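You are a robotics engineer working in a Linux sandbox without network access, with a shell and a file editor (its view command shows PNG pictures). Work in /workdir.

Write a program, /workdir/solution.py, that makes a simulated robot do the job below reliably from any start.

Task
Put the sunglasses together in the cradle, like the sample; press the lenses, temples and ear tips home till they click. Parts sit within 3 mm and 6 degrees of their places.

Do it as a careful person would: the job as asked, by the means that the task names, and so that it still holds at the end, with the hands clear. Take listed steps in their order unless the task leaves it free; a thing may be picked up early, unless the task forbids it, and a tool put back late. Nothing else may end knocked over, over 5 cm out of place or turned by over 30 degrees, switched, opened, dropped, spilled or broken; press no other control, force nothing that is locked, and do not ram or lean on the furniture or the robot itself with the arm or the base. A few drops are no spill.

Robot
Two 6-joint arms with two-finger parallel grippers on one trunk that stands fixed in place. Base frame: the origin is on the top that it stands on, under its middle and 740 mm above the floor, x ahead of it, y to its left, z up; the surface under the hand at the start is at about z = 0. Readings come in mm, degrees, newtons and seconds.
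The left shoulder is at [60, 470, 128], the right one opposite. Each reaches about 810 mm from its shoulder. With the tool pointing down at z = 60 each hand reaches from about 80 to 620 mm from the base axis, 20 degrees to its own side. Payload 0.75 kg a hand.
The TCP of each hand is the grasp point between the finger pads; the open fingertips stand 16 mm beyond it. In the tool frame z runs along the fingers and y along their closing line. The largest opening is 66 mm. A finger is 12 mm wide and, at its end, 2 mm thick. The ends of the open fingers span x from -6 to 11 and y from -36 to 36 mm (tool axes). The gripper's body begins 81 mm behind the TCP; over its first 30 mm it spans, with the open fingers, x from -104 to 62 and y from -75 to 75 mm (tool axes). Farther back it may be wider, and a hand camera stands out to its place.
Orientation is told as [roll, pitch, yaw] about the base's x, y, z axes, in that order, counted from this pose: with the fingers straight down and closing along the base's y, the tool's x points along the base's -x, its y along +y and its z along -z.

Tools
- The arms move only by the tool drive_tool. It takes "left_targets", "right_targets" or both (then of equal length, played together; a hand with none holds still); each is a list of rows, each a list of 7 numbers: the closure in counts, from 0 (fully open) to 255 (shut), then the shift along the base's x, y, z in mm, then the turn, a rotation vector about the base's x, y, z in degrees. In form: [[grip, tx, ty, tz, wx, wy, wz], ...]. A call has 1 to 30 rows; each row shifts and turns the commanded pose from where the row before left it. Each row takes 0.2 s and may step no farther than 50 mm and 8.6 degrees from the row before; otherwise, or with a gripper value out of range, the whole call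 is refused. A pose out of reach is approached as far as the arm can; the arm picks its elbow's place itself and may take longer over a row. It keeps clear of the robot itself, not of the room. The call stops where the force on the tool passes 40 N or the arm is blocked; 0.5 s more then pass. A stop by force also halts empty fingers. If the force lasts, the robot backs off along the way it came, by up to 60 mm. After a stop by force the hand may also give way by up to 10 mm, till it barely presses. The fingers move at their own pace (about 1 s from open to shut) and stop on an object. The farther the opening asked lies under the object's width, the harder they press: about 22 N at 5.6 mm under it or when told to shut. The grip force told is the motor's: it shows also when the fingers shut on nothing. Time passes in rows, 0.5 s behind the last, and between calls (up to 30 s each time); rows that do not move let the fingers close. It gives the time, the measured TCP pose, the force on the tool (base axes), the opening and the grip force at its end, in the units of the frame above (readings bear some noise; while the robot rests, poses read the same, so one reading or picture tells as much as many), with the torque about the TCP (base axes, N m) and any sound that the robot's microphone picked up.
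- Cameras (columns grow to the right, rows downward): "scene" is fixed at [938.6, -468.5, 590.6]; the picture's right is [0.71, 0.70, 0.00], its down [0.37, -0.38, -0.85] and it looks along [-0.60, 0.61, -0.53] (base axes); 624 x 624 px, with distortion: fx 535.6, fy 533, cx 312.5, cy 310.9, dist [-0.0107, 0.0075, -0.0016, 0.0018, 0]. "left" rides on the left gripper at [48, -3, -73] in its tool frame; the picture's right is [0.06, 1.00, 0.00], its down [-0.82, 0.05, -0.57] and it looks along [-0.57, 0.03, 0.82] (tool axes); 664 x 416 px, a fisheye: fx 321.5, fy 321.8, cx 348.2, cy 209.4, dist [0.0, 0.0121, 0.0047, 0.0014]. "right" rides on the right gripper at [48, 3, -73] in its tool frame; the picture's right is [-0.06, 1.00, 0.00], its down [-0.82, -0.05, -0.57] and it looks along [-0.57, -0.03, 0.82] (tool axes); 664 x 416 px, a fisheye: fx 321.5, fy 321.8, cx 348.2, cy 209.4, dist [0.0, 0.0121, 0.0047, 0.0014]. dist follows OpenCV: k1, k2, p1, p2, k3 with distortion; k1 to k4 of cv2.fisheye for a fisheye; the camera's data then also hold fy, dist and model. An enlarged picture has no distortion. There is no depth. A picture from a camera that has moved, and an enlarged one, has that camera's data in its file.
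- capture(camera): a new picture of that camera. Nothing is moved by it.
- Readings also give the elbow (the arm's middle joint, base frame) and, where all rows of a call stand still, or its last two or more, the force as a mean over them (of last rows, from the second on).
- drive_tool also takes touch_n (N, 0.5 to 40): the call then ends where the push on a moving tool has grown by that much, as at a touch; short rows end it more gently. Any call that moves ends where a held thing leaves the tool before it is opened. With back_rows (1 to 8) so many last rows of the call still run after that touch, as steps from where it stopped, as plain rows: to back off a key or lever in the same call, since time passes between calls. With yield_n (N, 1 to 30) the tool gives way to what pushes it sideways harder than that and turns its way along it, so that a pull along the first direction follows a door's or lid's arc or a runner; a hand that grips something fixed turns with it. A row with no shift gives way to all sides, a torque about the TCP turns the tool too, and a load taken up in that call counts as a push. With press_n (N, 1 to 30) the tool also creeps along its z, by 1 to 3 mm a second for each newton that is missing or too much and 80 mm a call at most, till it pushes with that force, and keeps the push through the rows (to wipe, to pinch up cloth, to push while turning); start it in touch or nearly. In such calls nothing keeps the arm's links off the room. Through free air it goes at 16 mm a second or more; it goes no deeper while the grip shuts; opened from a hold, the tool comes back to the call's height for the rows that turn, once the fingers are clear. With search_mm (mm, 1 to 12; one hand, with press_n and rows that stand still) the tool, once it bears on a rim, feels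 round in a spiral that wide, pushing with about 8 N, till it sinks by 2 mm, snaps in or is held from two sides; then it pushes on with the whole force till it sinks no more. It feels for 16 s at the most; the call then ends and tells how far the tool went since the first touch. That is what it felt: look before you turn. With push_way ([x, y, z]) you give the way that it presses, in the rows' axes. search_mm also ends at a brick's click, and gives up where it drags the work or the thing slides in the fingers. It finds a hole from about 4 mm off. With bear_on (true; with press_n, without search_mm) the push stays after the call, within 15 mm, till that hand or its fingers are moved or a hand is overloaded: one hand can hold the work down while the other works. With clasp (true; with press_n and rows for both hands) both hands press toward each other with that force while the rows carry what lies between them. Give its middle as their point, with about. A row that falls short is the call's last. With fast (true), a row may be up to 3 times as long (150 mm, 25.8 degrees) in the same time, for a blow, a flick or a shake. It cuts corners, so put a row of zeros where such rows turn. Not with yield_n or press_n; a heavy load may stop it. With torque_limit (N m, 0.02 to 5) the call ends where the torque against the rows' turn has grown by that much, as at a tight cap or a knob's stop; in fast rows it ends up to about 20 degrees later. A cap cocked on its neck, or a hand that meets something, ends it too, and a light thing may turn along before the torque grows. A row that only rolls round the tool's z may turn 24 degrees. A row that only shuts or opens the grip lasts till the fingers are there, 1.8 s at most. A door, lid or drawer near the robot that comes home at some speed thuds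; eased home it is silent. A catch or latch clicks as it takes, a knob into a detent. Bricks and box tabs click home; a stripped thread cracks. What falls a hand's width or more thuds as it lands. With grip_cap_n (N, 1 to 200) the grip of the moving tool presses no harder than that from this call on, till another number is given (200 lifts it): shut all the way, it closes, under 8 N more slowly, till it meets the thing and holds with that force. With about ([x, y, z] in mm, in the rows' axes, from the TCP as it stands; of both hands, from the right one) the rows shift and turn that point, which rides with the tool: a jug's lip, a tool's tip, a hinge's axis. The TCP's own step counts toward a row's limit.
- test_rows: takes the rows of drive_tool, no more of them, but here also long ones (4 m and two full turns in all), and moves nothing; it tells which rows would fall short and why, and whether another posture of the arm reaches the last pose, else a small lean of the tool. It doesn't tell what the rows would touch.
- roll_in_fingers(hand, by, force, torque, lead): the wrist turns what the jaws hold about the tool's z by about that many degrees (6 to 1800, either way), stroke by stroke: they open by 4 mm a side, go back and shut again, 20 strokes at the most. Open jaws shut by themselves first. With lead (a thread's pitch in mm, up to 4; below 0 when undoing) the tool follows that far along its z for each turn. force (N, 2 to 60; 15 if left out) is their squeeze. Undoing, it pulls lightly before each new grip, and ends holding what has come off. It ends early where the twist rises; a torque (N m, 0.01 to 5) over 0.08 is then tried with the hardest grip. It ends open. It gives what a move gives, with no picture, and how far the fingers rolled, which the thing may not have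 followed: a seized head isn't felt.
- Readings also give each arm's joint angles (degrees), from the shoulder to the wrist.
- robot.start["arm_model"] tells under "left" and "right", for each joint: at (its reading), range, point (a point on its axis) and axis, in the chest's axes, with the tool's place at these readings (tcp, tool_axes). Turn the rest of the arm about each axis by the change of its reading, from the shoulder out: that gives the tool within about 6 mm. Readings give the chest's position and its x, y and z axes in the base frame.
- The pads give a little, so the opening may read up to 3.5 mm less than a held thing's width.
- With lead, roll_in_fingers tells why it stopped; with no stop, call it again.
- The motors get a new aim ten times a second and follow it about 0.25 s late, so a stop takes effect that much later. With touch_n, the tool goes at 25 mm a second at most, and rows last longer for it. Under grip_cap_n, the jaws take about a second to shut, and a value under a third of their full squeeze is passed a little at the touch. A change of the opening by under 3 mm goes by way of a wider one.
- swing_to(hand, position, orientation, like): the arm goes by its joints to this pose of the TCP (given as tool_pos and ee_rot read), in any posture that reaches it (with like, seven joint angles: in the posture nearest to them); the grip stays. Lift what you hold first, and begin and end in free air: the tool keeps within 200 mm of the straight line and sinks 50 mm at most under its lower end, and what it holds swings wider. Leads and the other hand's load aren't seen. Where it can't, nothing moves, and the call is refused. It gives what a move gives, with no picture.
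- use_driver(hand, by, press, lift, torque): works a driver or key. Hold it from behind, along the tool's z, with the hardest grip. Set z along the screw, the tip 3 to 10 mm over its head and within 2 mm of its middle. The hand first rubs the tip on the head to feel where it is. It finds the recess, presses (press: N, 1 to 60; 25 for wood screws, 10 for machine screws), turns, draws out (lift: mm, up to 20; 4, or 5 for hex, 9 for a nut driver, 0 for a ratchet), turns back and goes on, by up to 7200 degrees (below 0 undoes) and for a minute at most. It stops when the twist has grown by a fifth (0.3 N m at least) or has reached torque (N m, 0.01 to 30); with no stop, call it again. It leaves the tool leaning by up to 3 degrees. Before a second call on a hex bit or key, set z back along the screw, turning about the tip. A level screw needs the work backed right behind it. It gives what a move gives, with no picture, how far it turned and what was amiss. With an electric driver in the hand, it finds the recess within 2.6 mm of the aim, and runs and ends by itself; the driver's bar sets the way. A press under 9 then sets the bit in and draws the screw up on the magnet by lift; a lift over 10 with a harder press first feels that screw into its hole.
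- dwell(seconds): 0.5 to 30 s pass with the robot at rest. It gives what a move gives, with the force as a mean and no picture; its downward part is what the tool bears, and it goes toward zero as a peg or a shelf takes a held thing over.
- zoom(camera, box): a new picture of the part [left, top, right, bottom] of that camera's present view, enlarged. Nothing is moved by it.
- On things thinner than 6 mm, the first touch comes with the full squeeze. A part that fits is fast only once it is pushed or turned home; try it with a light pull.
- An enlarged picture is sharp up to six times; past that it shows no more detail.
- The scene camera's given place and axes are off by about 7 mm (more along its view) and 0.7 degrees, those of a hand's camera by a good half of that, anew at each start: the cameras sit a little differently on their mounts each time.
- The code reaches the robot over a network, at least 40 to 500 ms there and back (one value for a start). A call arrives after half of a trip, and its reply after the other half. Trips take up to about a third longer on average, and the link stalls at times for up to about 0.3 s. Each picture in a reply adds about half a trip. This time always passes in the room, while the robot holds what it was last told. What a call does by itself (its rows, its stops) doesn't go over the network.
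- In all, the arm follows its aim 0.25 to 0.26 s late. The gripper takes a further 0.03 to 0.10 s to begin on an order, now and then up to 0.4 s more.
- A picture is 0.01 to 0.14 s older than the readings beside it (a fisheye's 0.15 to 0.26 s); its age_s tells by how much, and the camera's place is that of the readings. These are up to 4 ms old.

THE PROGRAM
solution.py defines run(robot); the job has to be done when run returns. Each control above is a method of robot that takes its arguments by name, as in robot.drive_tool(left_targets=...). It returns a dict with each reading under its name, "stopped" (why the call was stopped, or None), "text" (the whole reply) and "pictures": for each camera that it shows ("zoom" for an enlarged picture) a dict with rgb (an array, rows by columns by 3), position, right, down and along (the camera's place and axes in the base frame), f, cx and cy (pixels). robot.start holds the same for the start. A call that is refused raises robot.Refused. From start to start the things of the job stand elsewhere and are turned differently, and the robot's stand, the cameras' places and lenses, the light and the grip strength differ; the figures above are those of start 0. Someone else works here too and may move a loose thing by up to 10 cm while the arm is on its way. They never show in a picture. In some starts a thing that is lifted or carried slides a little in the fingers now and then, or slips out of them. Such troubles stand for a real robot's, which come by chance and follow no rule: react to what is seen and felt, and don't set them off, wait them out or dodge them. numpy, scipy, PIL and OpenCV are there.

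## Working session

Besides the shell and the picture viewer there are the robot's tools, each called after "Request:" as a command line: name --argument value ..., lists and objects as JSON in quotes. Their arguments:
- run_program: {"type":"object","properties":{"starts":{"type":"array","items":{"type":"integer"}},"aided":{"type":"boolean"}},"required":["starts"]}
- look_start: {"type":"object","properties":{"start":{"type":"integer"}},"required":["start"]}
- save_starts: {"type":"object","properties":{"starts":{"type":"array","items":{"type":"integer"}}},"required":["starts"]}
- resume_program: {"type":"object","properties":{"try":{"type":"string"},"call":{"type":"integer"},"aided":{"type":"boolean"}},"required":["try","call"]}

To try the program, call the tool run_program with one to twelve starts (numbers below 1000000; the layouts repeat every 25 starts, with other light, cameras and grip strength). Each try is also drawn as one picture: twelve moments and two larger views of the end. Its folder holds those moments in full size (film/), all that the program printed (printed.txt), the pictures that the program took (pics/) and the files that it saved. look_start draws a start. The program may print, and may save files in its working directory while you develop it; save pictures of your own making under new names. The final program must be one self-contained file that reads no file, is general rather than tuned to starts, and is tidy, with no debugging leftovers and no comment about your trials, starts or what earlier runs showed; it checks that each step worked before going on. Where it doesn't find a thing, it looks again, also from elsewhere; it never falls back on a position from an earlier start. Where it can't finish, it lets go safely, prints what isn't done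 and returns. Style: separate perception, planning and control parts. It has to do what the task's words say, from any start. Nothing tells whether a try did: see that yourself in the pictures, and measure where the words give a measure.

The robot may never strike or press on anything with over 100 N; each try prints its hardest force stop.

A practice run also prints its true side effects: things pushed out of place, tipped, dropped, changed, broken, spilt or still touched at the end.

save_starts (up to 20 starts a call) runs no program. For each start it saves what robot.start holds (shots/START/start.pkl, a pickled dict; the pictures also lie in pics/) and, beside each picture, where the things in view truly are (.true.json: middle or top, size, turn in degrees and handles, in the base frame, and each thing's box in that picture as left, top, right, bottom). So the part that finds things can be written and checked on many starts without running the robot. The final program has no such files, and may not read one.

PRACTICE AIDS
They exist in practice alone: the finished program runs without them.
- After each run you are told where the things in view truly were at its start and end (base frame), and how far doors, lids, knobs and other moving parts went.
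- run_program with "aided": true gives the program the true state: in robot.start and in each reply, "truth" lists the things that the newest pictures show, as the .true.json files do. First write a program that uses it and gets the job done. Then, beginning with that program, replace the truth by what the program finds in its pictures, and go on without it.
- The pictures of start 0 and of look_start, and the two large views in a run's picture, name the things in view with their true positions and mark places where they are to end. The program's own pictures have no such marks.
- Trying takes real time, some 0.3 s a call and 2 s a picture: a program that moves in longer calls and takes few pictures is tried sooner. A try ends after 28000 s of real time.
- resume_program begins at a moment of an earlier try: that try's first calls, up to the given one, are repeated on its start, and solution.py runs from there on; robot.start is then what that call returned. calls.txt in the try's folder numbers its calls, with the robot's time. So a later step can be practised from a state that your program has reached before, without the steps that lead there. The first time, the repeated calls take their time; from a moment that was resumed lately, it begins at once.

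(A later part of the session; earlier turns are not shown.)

```bash
cd /workdir; cat src/c_things.py src/f_world.py src/e_belief.py
```

```text
# ======================================================================================
# Models: the things of the job. In each, x runs to the glasses' right, y to the brow and z up.
# ======================================================================================

RIM_CORNERS = np.array([(49.67, 10.41), (19.74, 9.42), (28.93, -8.40), (45.10, -6.85)])
LENS_MIDDLE, LENS_THICKNESS = np.array([35.0, 1.0, 2.1]), 4.8
SOCKET, SOCKET_DEPTH = np.array([68.43, 11.26, 12.9]), 7.3
PIN_FOOT, PIN_LENGTH = np.array([-3.0, 0.0, 84.95]), 17.2
CRADLE_HEIGHT, SAMPLE_HEIGHT = 14.0, 30.0


def patch(outline, height, colour):
    return stack((outline, height - 0.02), (outline, height)), colour


def cradle_solids():
    def peg(x, y):
        return stack((disc(x, y, 2.95), 0), (disc(x, y, 2.95), 3.9), (disc(x, y, 1.23), 6.9)), BLACK

    printed = rounded(np.array([(49.7, 10.56), (19.73, 9.58), (28.96, -8.5), (45.13, -6.97)]), 11.73)
    halves = paired([peg(33.99, 27.69), peg(36.99, -25.39), peg(78.77, 11.3), patch(printed, 0.3, STROKE)])
    return halves + [peg(0, -7.19), (box((-95, 95), (-42, 42), (-CRADLE_HEIGHT, -0.3)), PLAIN)]


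def frame_solids():
    outer, wall, ledge = (rounded(RIM_CORNERS, radius) for radius in (13.76, 10.7, 8.16))
    block = oblong(*SOCKET[:2], 6.38, 8.36, 1.8)
    nose_pad = carry(flat_pose(9.8, 0.74, 0, 0.47), box((-0.8, 0.8), (-5, 5), (4, 10.3)))
    half = ring(wall, outer, 0.2, 5, RED) + ring(ledge, wall, 0.2, LENS_MIDDLE[2], RED)
    half += [(stack((block, 0.2), (block, SOCKET[2] - 0.02)), RED), (nose_pad, RED),
             patch(oblong(*SOCKET[:2], 2.46, 4.48), SOCKET[2], HOLLOW)]
    return paired(half) + [(box((-7.5, 7.5), (7, 13.5), (0.5, 5)), RED)]


def lens_solids():
    edge = rounded(RIM_CORNERS - LENS_MIDDLE[:2], 9.85)
    return [patch(edge, LENS_THICKNESS, GREEN), (stack((edge, 0), (edge, LENS_THICKNESS - 0.02)), PLAIN)]


def temple_solids():
    knee, x = (oblong(0, 0, 2.49, 5.77), 41.4), PIN_FOOT[0]
    return [(stack((oblong(0, 0, 1, 3), 0.3), (oblong(0, 0, 2, 4), 1.6), (oblong(0, 0, 2, 4), SOCKET_DEPTH)), PLAIN),
            (stack((oblong(0, 0, 2.87, 6.8), SOCKET_DEPTH), knee), RED),
            (stack(knee, (oblong(x, 0, 2.36, 3.2), PIN_FOOT[2])), RED),
            (box((3.56, 3.58), (-4.06, 4.06), (11.16, 31.15)), GOLD),
            (stack((disc(0, 0, 1.85), 0), (disc(0, 0, 1.85), 15.1), (disc(0, 0, 0.92), PIN_LENGTH)) + PIN_FOOT, STEEL)]


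def ear_tip_solids():
    path = np.array([(0, 0), (0, 26.8), (-0.32, 33.7), (-7.05, 46.2), (-17.03, 55.25)])
    runs = unit(np.diff(path, axis=0))
    headings = np.arctan2(*(np.vstack([runs[0], runs]) + np.vstack([runs, runs[-1]])).T)
    rings = [carry(pose(turn(-X * heading), (0, *spot)), stack((disc(0, 0, radius), 0)))
             for spot, heading, radius in zip(path, headings, (5.01, 5.01, 4.81, 4.46, 4.01))]
    return [(np.vstack(pair), BLACK) for pair in zip(rings, rings[1:])]


def tray_solids():
    return ring(oblong(0, 0, 96, 101), oblong(0, 0, 100, 105), 0, 13, PLAIN) + [(box((-96, 96), (-101, 101), (0, 3.5)), PLAIN)]


@dataclass
class Grip:
    """A way to hold a part: the tool's pose in the part, the part's width there, and how much it is disliked."""
    tool: np.ndarray
    width: float
    cost: float


def pinches(spot, headings, lean_step, width, cost=0.0, steps=6, short=0.0):
    """Grips with the fingertips' lowest corner at a spot, or short of it; the tool leans about its closing line."""
    grips = []
    for heading, flip, step in itertools.product(headings, (0, 180), range(-steps, steps + 1)):
        lean = step * lean_step * DEG
        rotation = turn(Z * (heading + flip) * DEG) @ turn(Y * lean) @ TOOL_DOWN
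        position = spot + Z * FINGERTIP_HALF_WIDTH * abs(np.sin(lean)) - rotation @ (FINGERTIP + Z * short)
        camera_on_top = max(rotation[2, 0], 0)
        grips.append(Grip(pose(rotation, position), width, cost + (step / 6) ** 2 + 0.6 * camera_on_top))
    return grips


@dataclass
class Place:
    """A pose in a parent. A part goes down into it and first meets it depth above."""
    parent: str | None
    pose: np.ndarray
    depth: float


@dataclass
class Part:
    kind: str
    shape: Shape
    seat: Place
    grips: list


def list_parts():
    grips = []
    for way in (-1, 1):
        grips += pinches((69.5 * way, SOCKET[1], 4), [0], 7.5, 16.7)
        grips += pinches((SOCKET[0] * way, SOCKET[1], 8), [90], 6, 12.8, 1.2)
    parts = {"frame": Part("frame", Shape(frame_solids()), Place("cradle", pose(), 6.9), grips)}
    for kind, (side, way) in itertools.product(("lens", "temple", "ear tip"), zip(SIDES, (-1, 1))):
        if kind == "lens":
            solids, base, spot, depth = lens_solids(), "frame", LENS_MIDDLE, 2.9
            grips = pinches((1.0 * way, 0.1, 2.0), [3.6 * way], 4, 37.2)
            for first, last in RIM_CORNERS[[(0, 2), (1, 3)], :] - LENS_MIDDLE[:2]:
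                middle, across = (first + last) / 2 * (way, 1), (last - first) * (way, 1)
                grips += pinches(np.r_[middle, 2.0], [np.arctan2(-across[0], across[1]) / DEG], 4, norm(across) + 19.7, 1.2)
        elif kind == "temple":
            solids, base, spot, depth, grips = temple_solids(), "frame", SOCKET - Z * SOCKET_DEPTH, SOCKET_DEPTH, []
            for height, cost in ((18, 0), (32, 0.5), (48, 1.2)):
                grips += pinches(Z * height, [90], 10, 5.5, cost)
                grips += pinches(Z * height, [0], 10, 14 - height / 15, cost + 0.8, steps=9, short=1.0)
        else:
            solids, base, spot, depth = ear_tip_solids(), side + " temple", PIN_FOOT, PIN_LENGTH
            grips = pinches(Z * 10, range(15, 180, 15), 12, 10) + pinches(Z * 10, [0], 12, 10, steps=8, short=-2.0)
        seat = Place(base, pose(None, spot * (way, 1, 1)), depth)
        parts[f"{side} {kind}"] = Part(kind, Shape(solids if way > 0 else mirrored(solids)), seat, grips)
    return parts


def assembled(name):
    """A part's pose in the finished glasses."""
    return assembled(PARTS[name].seat.parent) @ PARTS[name].seat.pose if name in PARTS else pose()


def sample_solids():
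    solids = [solid for name, part in PARTS.items() for solid in moved(assembled(name), part.shape.solids)]
    stand = box((-90, 90), (-45, 45), (-SAMPLE_HEIGHT, -0.3))
    return [(corners, PLAIN if colour == GREEN else colour) for corners, colour in solids] + [(stand, PLAIN)]


PARTS = list_parts()
SHAPES = {name: part.shape for name, part in PARTS.items()} | {
    "cradle": Shape(cradle_solids()),
    "sample": Shape(sample_solids()),
    "lens tray": Shape(tray_solids() + paired([(box((30, 38), (13, 73), (3.5, 16)), PLAIN),
                                               (stack((disc(44, -44, 12), 3.5), (disc(44, -44, 12), 15.5)), PLAIN)])),
    "temple tray": Shape(tray_solids() + [(box((-70, 70), (30, 60), (3.5, 18)), PLAIN)]
                         + paired([(stack((disc(40, -40.6, 8), 3.5), (disc(40, -40.6, 8), 11.7)), PLAIN),
                                   (stack((disc(40, -40.6, 1.8), 11.7), (disc(40, -40.6, 1.8), 28)), PLAIN)]))}
TRAY_PLACES = {
    "lens tray": {"left lens": (44, -44.3, 16), "right lens": (-44, -44.3, 16)},
    "temple tray": {"left temple": (-40, 44.6, 11), "right temple": (40, 44.6, 11),
                    "left ear tip": (-40, -40.6, 12), "right ear tip": (40, -40.6, 12)}}
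REDDISH, DARK, CLEAR = range(3)


def list_marks():
    """For each thing, groups of points that look reddish, dark or clear from afar."""
    def rims(radius):
        points = stack((rounded(RIM_CORNERS, radius, 2), 5))
        return np.vstack([points, points * (-1, 1, 1)])

    def around(points, radius):
        return (points[:, None] + stack((disc(0, 0, radius, 4), 0))).reshape(-1, 3)

    pegs = SHAPES["cradle"].centres[SHAPES["cradle"].colours == BLACK]
    stem, hook = np.outer(np.linspace(12, 80, 5), Z), np.vstack([5 * Z, SHAPES["left ear tip"].centres])
    stems, hooks = (np.vstack([carry(assembled(f"{side} {kind}"), points) for side in SIDES])
                    for kind, points in (("temple", stem[1:]), ("ear tip", hook)))
    marks = {"cradle": [(DARK, pegs), (CLEAR, around(pegs, 8))], "frame": [(REDDISH, rims(11)), (CLEAR, rims(0))],
             "sample": [(REDDISH, rims(12)), (DARK, rims(2)), (REDDISH, stems), (DARK, hooks)]}
    for side, way in zip(SIDES, (-1, 1)):
        inner, outer = ((rims(radius)[:8] - LENS_MIDDLE * (1, 1, 0)) * (way, 1, 1) for radius in (7, 15))
        marks[side + " lens"] = [(DARK, np.vstack([inner, inner * (0.3, 0.3, 1)])), (CLEAR, outer)]
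        marks[side + " temple"] = [(REDDISH, stem), (CLEAR, around(stem[::2], 14))]
        marks[side + " ear tip"] = [(DARK, hook), (CLEAR, around(hook[::2], 12))]
    return marks


def resting_poses(name):
    """The ways in which a thing may lie by itself at the origin."""
    if name in PARTS and PARTS[name].kind in ("temple", "ear tip"):
        height = SHAPES[name].points[:, 0].max() if PARTS[name].kind == "ear tip" else 3.8
        return [pose(turn(Y * way * np.pi / 2), (-35 * way, 0, height)) for way in (1, -1)]
    return [pose(None, Z * {"cradle": CRADLE_HEIGHT, "sample": SAMPLE_HEIGHT}.get(name, 0))]


MARKS = list_marks()


class World:
    """Where the hands, the cameras and the things truly are. Each thing is placed in its parent:
    another thing, a hand, or the table (None)."""

    JOINT_DOUBTS = [spread((6, 4, 1), (0.3, 0.3, 1)), spread(0.1, (0.1, 0.3, 0)), spread(0.1, (0.1, 0.6, 0.1)),
                    spread(0.1, (3, 0.1, 0.1)), spread(0.1, (0, 2, 0.1)), spread(0.1, (2.5, 0, 0.1))]

    def __init__(self, start):
        self.linkages = {side: Linkage(start, side) for side in SIDES}
        self.belief, self.parents, self.joints, self.openings = Belief(), {}, {}, {}
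        self.clicks = 0
        self.note(start)
        for side in SIDES:
            for joint, deviations in enumerate(self.JOINT_DOUBTS):
                self.belief.assume((side, joint), pose(), deviations)
            mount = inverse(self.linkages[side].tool(self.joints[side])) @ Picture(start["pictures"][side]).told_pose
            self.belief.assume((side, "camera"), mount, spread(3.5, 0.35))
        self.belief.assume(("scene", "camera"), Picture(start["pictures"]["scene"]).told_pose, spread((7, 7, 20), 0.7))

    def note(self, reply):
        for sounds in re.findall(r"^heard:.*", reply.get("text", ""), re.MULTILINE):
            self.clicks += sounds.count("snap") + sounds.count("click") - sounds.count("pop")
        for side in SIDES:
            self.joints[side] = self.linkages[side].read(reply)
            self.openings[side] = round(reply[side + "_gripper_width"], 1)

    def tool(self, side, q=None):
        """The true pose of a tool at these joint readings."""
        linkage = self.linkages[side]
        frame = pose(None, linkage.shoulder)
        for joint, step in enumerate(linkage.steps(self.joints[side] if q is None else q)):
            frame = frame @ self.belief.poses[side, joint] @ step
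        return frame

    def solve(self, side, tool, near=None):
        """The joint readings at which a tool truly has this pose; None if it is too far."""
        linkage = self.linkages[side]
        offsets = np.array([turn_vector(self.belief.poses[side, joint]) @ axis for joint, axis in enumerate(linkage.AXES)])
        q = linkage.solve(tool, near)
        for _ in range(3):
            if q is None:
                return None
            q = linkage.solve(tool @ inverse(self.tool(side, q - offsets)) @ linkage.tool(q), q)
        return None if q is None else q - offsets

    def estimate(self, name):
        """The pose of a thing or a hand in the base frame."""
        if name in self.parents:
            return self.estimate(self.parents[name]) @ self.belief[name]
        result = Estimate(pose(), np.zeros((6, len(self.belief.covariance))))
        if name is not None:
            result = result @ pose(None, self.linkages[name].shoulder)
            for joint, step in enumerate(self.linkages[name].steps(self.joints[name])):
                result = result @ self.belief[name, joint] @ step
        return result

    def pose(self, name):
        if name in self.parents:
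            return self.pose(self.parents[name]) @ self.belief.poses[name]
        return pose() if name is None else self.tool(name)

    def locate(self, place):
        return self.pose(place.parent) @ place.pose

    def camera(self, name):
        return self.estimate(name if name in SIDES else None) @ self.belief[name, "camera"]

    def put(self, name, parent, frame, deviations):
        self.parents[name] = parent
        self.belief.assume(name, frame, deviations)

    def lay(self, name, frame):
        """Put a thing somewhere on the table. A part may lie on something; a tray comes with its parts."""
        if name not in self.parents:
            for part, spot in TRAY_PLACES.get(name, {}).items():
                self.put(part, name, pose(None, spot), spread((0.5, 0.5, 0.1), (0.3, 0.3, 1)))
        self.put(name, None, frame, spread(0, 0))
        doubt = spread((60, 60, 6), (7, 7, 20)) if name in PARTS else spread((60, 60, 0.1), (0.05, 0.05, 20))
        self.belief.loosen(name, doubt, pose(frame[:3, :3].T, SHAPES[name].centres.mean(0)))

    def family(self, name):
        """A thing and all that is on it."""
        return [name] + [member for child, parent in self.parents.items() if parent == name for member in self.family(child)]

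    def root(self, name):
        """The thing at the bottom of what a thing is on."""
        return self.root(self.parents[name]) if self.parents[name] in self.parents else name

    def snapshot(self):
        return self.belief.copy(), dict(self.parents)

    def restore(self, snapshot):
        self.belief, self.parents = snapshot[0].copy(), dict(snapshot[1])

    def attach(self, name, parent):
        """From now on a thing moves with this parent."""
        self.belief.derive(name, self.estimate(parent).inverse() @ self.estimate(name))
        self.parents[name] = parent

    def load(self, side):
        return next((name for name, parent in self.parents.items() if parent == side), None)

    def bodies(self):
        """All that may stand in a camera's view, as shapes with their poses."""
        result = {name: (SHAPES[name], self.pose(name)) for name in self.parents}
        for side in SIDES:
            tool, frames = self.tool(side), self.linkages[side].frames(self.joints[side])
            result[side] = fingers(self.openings[side]), tool
            result[side, "hand"] = HAND_BODY, tool
            result[side, "forearm"] = FOREARM_BODY, frames[3]
        return result


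# ======================================================================================
# Perception: a Kalman filter over the things' poses and the errors of the robot's readings.
# ======================================================================================

class Estimate:
    """A pose, and how each of the unknowns moves it along its own axes."""

    def __init__(self, frame, slopes):
        self.pose, self.slopes = frame, slopes

    def __matmul__(self, other):
        if isinstance(other, Estimate):
            return Estimate(self.pose @ other.pose, adjoint(inverse(other.pose)) @ self.slopes + other.slopes)
        return Estimate(self.pose @ other, adjoint(inverse(other)) @ self.slopes)

    def inverse(self):
        return Estimate(inverse(self.pose), -adjoint(self.pose) @ self.slopes)


class Belief:
    """Named poses with one covariance for them all."""

    def __init__(self):
        self.poses, self.slots, self.covariance = {}, {}, np.zeros((0, 0))

    def __getitem__(self, name):
        return Estimate(self.poses[name], np.eye(6, len(self.covariance), self.slots[name].start))

    def assume(self, name, frame, deviations):
        """Set a pose afresh, forgetting what was known of it."""
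        if name not in self.slots:
            self.slots[name] = slice(len(self.covariance), len(self.covariance) + 6)
            self.covariance = np.pad(self.covariance, (0, 6))
        self.poses[name] = frame
        self.covariance[self.slots[name]] = self.covariance[:, self.slots[name]] = 0
        self.loosen(name, deviations)

    def derive(self, name, estimate):
        """Set a pose to one that follows from the others."""
        self.poses[name] = estimate.pose
        self.covariance[self.slots[name]] = estimate.slopes @ self.covariance
        self.covariance[:, self.slots[name]] = self.covariance @ estimate.slopes.T

    def loosen(self, name, deviations, about=np.eye(4)):
        """Add doubt to a pose, along the axes of a frame given in it."""
        root = adjoint(about) * deviations
        self.covariance[self.slots[name], self.slots[name]] += root @ root.T

    def doubt(self, estimate):
        return estimate.slopes @ self.covariance @ estimate.slopes.T

    def learn(self, estimate, twist, information):
        """Take in a fit that began at this estimate and moved it by a twist."""
        cross, doubt = self.covariance @ estimate.slopes.T, self.doubt(estimate)
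        change = cross @ np.linalg.solve(doubt, twist)
        self.covariance -= cross @ information @ np.linalg.solve(np.eye(6) + doubt @ information, cross.T)
        self.covariance = (self.covariance + self.covariance.T) / 2
        self.poses = {name: nudged(frame, change[self.slots[name]]) for name, frame in self.poses.items()}

    def copy(self):
        other = Belief()
        other.poses, other.slots, other.covariance = dict(self.poses), dict(self.slots), self.covariance.copy()
        return other
```

```bash
cd /workdir; cat src/h_plan.py src/k_arm.py
```

```text
# ======================================================================================
# Planning: free room, routes and grips.
# ======================================================================================

ROUTE_MARGIN = 16.0
WORST_COST, RELAY_COST, FAILURE_COST = 8.0, 1.3, 2.5


class Room:
    """The free room of one arm, among the things as they stand now."""

    def __init__(self, world, side, without=(), other_arm=True):
        self.world, self.side, self.linkage = world, side, world.linkages[side]
        self.load = world.load(side)
        names = [name for name in world.parents if name != self.load and name not in without]
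        balls = [MAST_BALLS] + [np.pad(carry(world.pose(name), SHAPES[name].cloud), ((0, 0), (0, 1))) for name in names]
        self.rear = min([-150.0] + [world.pose(name)[0, 3] - 130 for name in world.parents])
        if other_arm:
            balls.append(arm_balls(world, OTHER_SIDE[side], world.joints[OTHER_SIDE[side]]))
        self.balls = np.vstack(balls)

    def allows(self, q):
        """Whether the joints keep off their limits and the arm off its singular postures."""
        if q is None:
            return False
        low, high = self.linkage.limits.T
        inside = (q > low + 5 * DEG).all() and (q < high - 5 * DEG).all()
        return inside and q[2] > 30 * DEG and abs(q[3]) < 125 * DEG and q[4] > 20 * DEG

    def gaps(self, q, opening):
        """How far the fingers, and the rest of the arm, keep from everything."""
        tool, joints = self.world.tool(self.side, q), self.linkage.frames(q)[:, :3, 3]
        own = np.c_[np.vstack([joints[0] - np.outer((128, 83, 33), Z), np.linspace(joints[1], joints[2], 7)[:5]]),
                    (98, 84, 66, 56, 48, 42, 36, 30)]
        balls = np.vstack([own, self.balls])
        local = carry(inverse(tool), balls[:, :3])
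        square = (local ** 2).sum(1)
        gaps = []
        for shape, near in ((fingers(round(opening)), square < 140 ** 2), (HAND_BODY, (square < 260 ** 2) & (local[:, 2] < -25))):
            near |= balls[:, 3] > 0
            corners = carry(tool, shape.points).min(0)
            gaps.append(min((shape.distances(local[near]) - balls[near, 3]).min(), corners[2], corners[0] - self.rear))
        high = self.balls[self.balls[:, 2] > 45]
        forearm, offsets = unit(joints[3] - joints[2]), high[:, :3] - joints[2]
        offsets -= np.outer((offsets @ forearm).clip(0, FOREARM), forearm)
        return gaps[0], min(gaps[1], (np.linalg.norm(offsets, axis=1) - high[:, 3]).min() - 42, joints[2, 0] - self.rear)

    def gap(self, q):
        """The least gap of the arm and its load."""
        gap = min(self.gaps(q, self.world.openings[self.side]))
        if self.load:
            frame = self.world.tool(self.side, q) @ self.world.belief.poses[self.load]
            corners, local = SHAPES[self.load].points, carry(inverse(frame), self.balls[:, :3])
            outside = np.linalg.norm(local - local.clip(corners.min(0), corners.max(0)), axis=1)
            gap = min(gap, (outside - self.balls[:, 3]).min(), carry(frame, corners)[:, 2].min() - 10)
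        return gap

    def route(self, start, goal):
        """Joint angles to pass through on a free way, or None."""
        margins = [min(self.gap(q) - 2, ROUTE_MARGIN) for q in (start, goal)]

        def free(first, last):
            shares = np.linspace(0, 1, int(sweep(first, last) / 18) + 2)
            for share in shares[np.argsort(np.arange(len(shares)) * 0.618 % 1)]:
                q = first + share * (last - first)
                margin = min(ROUTE_MARGIN + 8, margins[0] + sweep(start, q) / 12, margins[1] + sweep(q, goal) / 12)
                if self.gap(q) < margin:
                    return False
            return True

        for rise in (0, 3, 6, 10, 15, 21, 28, 36):
            up = np.array([0, -rise * DEG, 0, 0, 0, 0])
            for way in ([start, (start + goal) / 2 + up, goal], [start, start + up, goal + up, goal]):
                if all(free(*leg) for leg in itertools.pairwise(way)):
                    return way
        return self._explore(start, goal, free)

    def _explore(self, start, goal, free):
        """Grow a tree of free legs from each end till they meet."""
        chance, trees = np.random.default_rng(0), ([[start]], [[goal]])
        for _ in range(400):
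            q = start + (goal - start) * chance.uniform(0, 1, 6) + chance.normal((0, -12, 0, 0, 0, 0), 18) * DEG
            if self.allows(q) and self.gap(q) > ROUTE_MARGIN:
                nearest = [min(tree, key=lambda way: sweep(way[-1], q)) for tree in trees]
                joined = [free(way[-1], q) for way in nearest]
                if all(joined):
                    return nearest[0] + [q] + nearest[1][::-1]
                for tree, way in itertools.compress(zip(trees, nearest), joined):
                    tree.append(way + [q])
        return None


def sweep(first, last):
    """About how far the hand's corners travel between two postures."""
    return norm((last - first) * (550, 550, 420, 170, 230, 110))


def arm_balls(world, side, q):
    """Balls that enclose an arm."""
    joints = world.linkages[side].frames(q)[:, :3, 3]
    links = np.vstack([np.linspace(joints[1], joints[2], 8), np.linspace(joints[2], joints[3], 8)])
    hand = np.array([(0, 0, -160, 50), (-65, 0, -110, 55), (45, 0, -85, 30)]
                    + [(0, way * y, z, radius) for way in (-1, 1) for y, z, radius in ((40, -95, 50), (42, -45, 38), (30, -5, 30))])
    return np.vstack([np.c_[links, np.full(16, 48)], np.c_[carry(world.tool(side, q), hand[:, :3]), hand[:, 3]]])


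@dataclass
class Transfer:
    """How one arm takes a part from one place to another."""
    name: str
    side: str
    grip: Grip
    origin: Place
    goal: Place
    cost: float

    def retreat(self):
        """How far back along the fingers the hand is clear of the part."""
        points = carry(inverse(self.grip.tool), SHAPES[self.name].cloud)
        return next(way for way in range(45, 300, 5) if JAWS.distances(points + Z * way).min() > 22)

    def spares_part(self):
        """Whether the hand meets the part at the fingertips alone."""
        points, width = carry(inverse(self.grip.tool), SHAPES[self.name].cloud), round(self.grip.width)
        passing = np.vstack([points + Z * way for way in range(15, self.retreat, 10)])
        return (HAND_BODY.distances(points).min() > 8 and fingers(width + 2).distances(points).min() > -0.3
                and fingers(min(width + 15, 66)).distances(passing).min() > 3.5)

    def resembles(self, other):
        offsets = difference(self.grip.tool, other.grip.tool) / spread(20, 20)
        return self.side == other.side and self.goal is other.goal and norm(offsets) < 1


def strain(q, tool):
    """How badly a posture suits fine work: stretched, near the straight wrist, or leaning across the arm."""
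    across = tool[:3, 2] @ (-np.sin(q[0]), np.cos(q[0]), 0)
    return (28 * DEG / (q[2] - 11 * DEG)) ** 3 + (22 * DEG / q[4]) ** 3 + 2 * across ** 2 + 0.2 * (q[5] / np.pi) ** 4


class Planner:
    """Plans how a part gets to its seat."""

    def __init__(self, world, name, failed=()):
        self.world, self.name, self.part, self.failed = world, name, PARTS[name], failed
        self.rooms = {side: Room(world, side, [name], other_arm=False) for side in SIDES}
        self.origin = origin = Place(world.parents[name], world.belief.poses[name], self.part.seat.depth)
        self.held = origin.parent in SIDES
        if self.held:
            self.holds = [(origin.parent, Grip(inverse(origin.pose), world.openings[origin.parent] + 1, 0))]
        else:
            self.holds = list(itertools.product(SIDES, self.part.grips))

    def strains(self, place):
        """For each hold, its strain at a place; infinite where it does not reach."""
        frame, result = self.world.locate(place), np.full(len(self.holds), np.inf)
        for number, (side, grip) in enumerate(self.holds):
            q = self.world.linkages[side].solve(frame @ grip.tool)
            if self.rooms[side].allows(q):
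                result[number] = strain(q, frame @ grip.tool)
        return result

    def tightness(self, transfer, place):
        """A cost for how narrowly the hand gets to a place and away; infinite if it does not."""
        room, tool = self.rooms[transfer.side], self.world.locate(place) @ transfer.grip.tool
        stations = [(shifted(tool, 1.5 * Z), 5), (shifted(tool, Z * (place.depth + 30)), 0)]
        stations += [(backed(tool, share * transfer.retreat), 14) for share in (0.5, 1)]
        q, cost = None, 0.0
        for tool, slack in stations:
            q = self.world.solve(transfer.side, tool, q)
            if not room.allows(q):
                return np.inf
            finger_gap, hand_gap = np.array(room.gaps(q, transfer.grip.width + slack)) + 2 * self.held
            if finger_gap < -0.5 or hand_gap < 5:
                return np.inf
            cost = max(cost, (8 / hand_gap) ** 2 + 1 / (finger_gap + 1.5))
        return cost

    def options(self, origin, goal, strains):
        costs = np.array([grip.cost for _, grip in self.holds]) + strains
        return [Transfer(self.name, *self.holds[number], origin, goal, costs[number])
                for number in np.argsort(costs) if costs[number] < WORST_COST]

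    def best(self, options):
        best = None
        for option in options:
            if best and option.cost >= best.cost:
                break
            if self.held or option.spares_part():
                option.cost += FAILURE_COST * sum(map(option.resembles, self.failed))
                option.cost += self.tightness(option, option.goal) + (0 if self.held else self.tightness(option, option.origin))
                if option.cost < (best.cost if best else WORST_COST):
                    best = option
        return best

    def next_transfer(self):
        """The transfer to the seat or, if that is better, to a place on the table to go on from; or None."""
        seat, last = self.part.seat, self.strains(self.part.seat)
        if self.held:
            return self.best(self.options(self.origin, seat, last)) or self.put_down()
        first = 0.3 * self.strains(self.origin)
        best = self.best(self.options(self.origin, seat, first + last))
        least = best.cost if best else np.inf
        for spot in self.table_places() if least > 2 * RELAY_COST else ():
            between = 0.3 * self.strains(spot)
            there = self.best(self.options(self.origin, spot, first + between)[:12])
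            onward = there and self.best(self.options(spot, seat, between + last)[:12])
            if onward and there.cost + onward.cost + RELAY_COST < least:
                best, least = there, there.cost + onward.cost + RELAY_COST
        return best

    def put_down(self):
        """The transfer of a held part to some free place, or None."""
        options = [option for spot in self.table_places(150) for option in self.options(self.origin, spot, self.strains(spot))]
        return self.best(sorted(options, key=lambda option: option.cost))

    def table_places(self, count=30):
        """Free places for the part between the things, where there must be table."""
        world, chance, rests = self.world, np.random.default_rng(len(self.failed)), resting_poses(self.name)
        others = [(SHAPES[name], world.pose(name)) for name in world.parents if name != self.name]
        posts = np.array([(0, 0)] + [linkage.shoulder[:2] for linkage in world.linkages.values()])
        standing = np.vstack([carry(frame, shape.points) for shape, frame in others])
        table = ConvexHull(np.vstack([posts, standing[standing[:, 2] < 5, :2]])).equations
        for number in range(3000):
            place = flat_pose(*chance.uniform((60, -260, 0, -np.pi), (450, 260, 0, np.pi))) @ rests[number % len(rests)]
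            points = carry(place, self.part.shape.cloud[::5])
            if ((points[:, :2] @ table[:, :2].T + table[:, 2]).max() < -5
                    and (np.linalg.norm(points[:, None, :2] - posts, axis=2) > (80, 140, 140)).all()
                    and all(shape.distances(carry(inverse(frame), points)).min() > 15 for shape, frame in others)):
                yield Place(None, place, 0.0)
                count -= 1
                if count == 0:
                    return


def viewpoint(world, side, target, height, swing=0.0):
    """A posture from which a hand's camera looks down on a point of the table, or None."""
    room, shoulder = Room(world, side, other_arm=False), world.linkages[side].shoulder[:2]
    way = np.asarray(target)[:2] - shoulder
    for drop, short in itertools.product((0, 25, 50, 80), (40, 90, 0, 150)):
        radius = np.clip(norm(way) - short, 200, 470 - short)
        lean = np.arctan2(norm(way) - radius + 48, height - drop + 73) - 17 * DEG
        rotation = turn(Z * (np.arctan2(way[1], way[0]) + swing)) @ turn(-Y * lean) @ TOOL_DOWN
        q = world.solve(side, pose(rotation, np.r_[shoulder + radius * unit(way), height - drop]))
        if room.allows(q) and room.gap(q) > 30:
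            return q
    return None


# ======================================================================================
# Control: one arm.
# ======================================================================================

class Trouble(Exception):
    """A step has not worked."""


class Arm:
    """The joints are soft: each rests off its aim by a sag, and by a band of friction against its motion."""

    BANDS = np.array([0.25, 0.57, 0.43, 0.12, 0.06, 0.35]) * DEG
    USUAL_SAG = np.array([0, -0.9, -0.5, 0, 0, 0]) * DEG
    STIFFNESS = np.array([43, 265, 227, 20, 37, 10.4]) * 1000

    def __init__(self, robot, world, side):
        self.robot, self.world, self.side, self.linkage = robot, world, side, world.linkages[side]
        self.closure, self.sag, self.anchored = 0, self.USUAL_SAG, False
        self.aim = self.joints + self.sag

    @property
    def joints(self):
        return self.world.joints[self.side]

    @property
    def tool(self):
        return self.world.tool(self.side)

    def anchor(self):
        """Make the robot's commanded pose, which no reading tells, the known aim."""
        tool = self.linkage.tool(self.aim)
        angles = Rotation.from_matrix(tool[:3, :3] @ TOOL_DOWN).as_euler("xyz", degrees=True)
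        with contextlib.suppress(self.robot.Refused):
            self.world.note(self.robot.swing_to(hand=self.side, position=tool[:3, 3].tolist(), orientation=angles.tolist()))
            self.anchored = True

    def drive(self, aims):
        """Run a row for each of these joint aims."""
        for first in range(0, len(aims), 30):
            tools = [self.linkage.tool(q) for q in [self.aim, *aims[first:first + 30]]]
            steps = [difference(after, before) / spread(1, 1) for before, after in itertools.pairwise(tools)]
            try:
                reply = self.robot.drive_tool(**{self.side + "_targets": [[self.closure, *step.tolist()] for step in steps]})
            except self.robot.Refused as refusal:
                raise Trouble(f"the {self.side} arm refused: {refusal}") from refusal
            self.world.note(reply)
            self.aim = aims[first + len(steps) - 1]
            if reply["stopped"] or "out of reach" in reply["text"]:
                self.aim, self.anchored = self.joints + self.sag, False
                raise Trouble(f"the {self.side} arm stopped: {reply['stopped'] or 'out of reach'}")

    def follow(self, postures):
        """Pass through postures, a row for each, leading every joint by its friction."""
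        leads = [(self.aim - self.joints - self.sag).clip(-self.BANDS, self.BANDS)]
        for step in np.diff([self.joints, *postures], axis=0):
            leads.append((leads[-1] + 4 * step).clip(-self.BANDS, self.BANDS))
        self.drive(postures + self.sag + leads[1:])

    def travel(self, goal):
        """Go to a posture by a free route."""
        if not self.anchored:
            self.anchor()
        if sweep(goal, self.joints) < 25:
            return
        way = Room(self.world, self.side).route(self.joints, goal)
        if way is None:
            raise Trouble(f"the {self.side} arm has no free way")
        fine = np.vstack([np.linspace(first, last, int(sweep(first, last) / 8) + 2) for first, last in itertools.pairwise(way)])
        steps = np.array([difference(*pair) for pair in itertools.pairwise(map(self.linkage.tool, fine))]) / spread(38, 7)
        times = np.r_[0, np.cumsum(np.linalg.norm(steps.reshape(-1, 2, 3), axis=2).max(1))]
        marks = np.r_[np.arange(0.5, times[-1] - 0.3), max(times[-1] - 0.3, 0), times[-1]]
        self.sag = self.USUAL_SAG
        self.follow(np.array([np.interp(marks, times, joint) for joint in fine.T]).T)
        self.sag = self.sag + (goal - self.joints).clip(-0.5 * DEG, 0.5 * DEG)

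    def park(self):
        heading = turn(Z * 10 * DEG * -np.sign(self.linkage.shoulder[1]))
        q = self.linkage.solve(pose(heading @ turn(Y * 10 * DEG) @ TOOL_DOWN, self.linkage.shoulder + heading @ (270, 0, 160)))
        self.travel(q)

    def posture(self, tool, near=None):
        q = self.world.solve(self.side, tool, near)
        if q is None:
            raise Trouble(f"a place is out of the {self.side} arm's reach")
        return q

    def glide(self, goal, stride=10.0):
        """Take the tool straight to a pose, to within a few mm."""
        start, way = self.tool, difference(goal, self.tool)
        count = int(max(norm(way[:3]) / stride, norm(way[3:]) / (5 * DEG))) + 1
        tools = [pose(turn(step[3:]) @ start[:3, :3], start[:3, 3] + step[:3]) for step in np.linspace(0, way, count + 1)[1:]]
        postures = np.array([self.posture(tool, self.joints) for tool in tools])
        self.follow(postures)
        self.sag = self.sag + (postures[-1] - self.joints).clip(-0.5 * DEG, 0.5 * DEG)

    def nudge(self, way, point, may_touch=False):
        """Move a point of the tool by a few mm. The command only shifts, which keeps the wrist steady."""
        before, chance = self.joints, np.random.default_rng(0)
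        pull = self.aim - before - self.sag
        to_joints = np.linalg.inv(self.linkage.jacobian(self.aim))[:, :3]
        to_point = self.linkage.jacobian(before, point)[:3]
        best, noise = np.zeros(3), 0.7 * np.vstack([np.eye(3), -np.eye(3)])[:, None]
        for size in (5, 1.5, 0.5):
            steps = best + chance.normal(0, size, (600, 3))
            pulls = pull + (steps + noise) @ to_joints.T
            misses = (pulls - pulls.clip(-0.9 * self.BANDS, 0.9 * self.BANDS)) @ to_point.T - way
            best = steps[((misses ** 2).mean(0) + 0.004 * steps ** 2).sum(1).argmin()]
        aim = self.linkage.solve(shifted(self.linkage.tool(self.aim), best), self.aim)
        if aim is None:
            raise Trouble(f"the {self.side} arm is stretched out")
        self.drive([aim])
        if not may_touch:
            pull, moved_by = self.aim - self.joints - self.sag, self.joints - before
            expected = np.where(abs(moved_by) > 0.1 * DEG, np.sign(moved_by) * self.BANDS, pull.clip(-self.BANDS, self.BANDS))
            self.sag = self.sag + pull - (0.4 * pull + 0.6 * expected).clip(-self.BANDS, self.BANDS)

    def settle(self, spot, point, tolerance):
        """Bring a point of the tool to a spot, in free air. Tells whether it got there."""
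        for _ in range(10):
            miss = spot - carry(self.tool, point)
            print('     settle', miss.round(2))  # DEV
            if norm(miss / tolerance) < 1:
                return True
            self.nudge(miss, point)
        return False

    def push(self, spot, point, force):
        """Push a point of the tool down toward a spot, so that it bears on it with a force."""
        q = self.posture(shifted(self.tool, spot - carry(self.tool, point)), self.joints)
        give = -force * self.linkage.jacobian(q, point)[2] / self.STIFFNESS
        aim = q + self.sag + give + self.BANDS * np.tanh(3 * give / self.BANDS)
        self.drive([(self.aim + aim) / 2, aim])

    def relax(self):
        self.drive(np.linspace(self.aim, self.joints + self.sag, 3)[1:])

    def open_to(self, opening, relaxing=False):
        before, self.closure = self.closure, int(np.clip(round(255 * (1 - opening / FULL_OPENING)), 0, 255))
        if relaxing:
            self.relax()
        elif self.closure != before:
            self.drive([self.aim])
```

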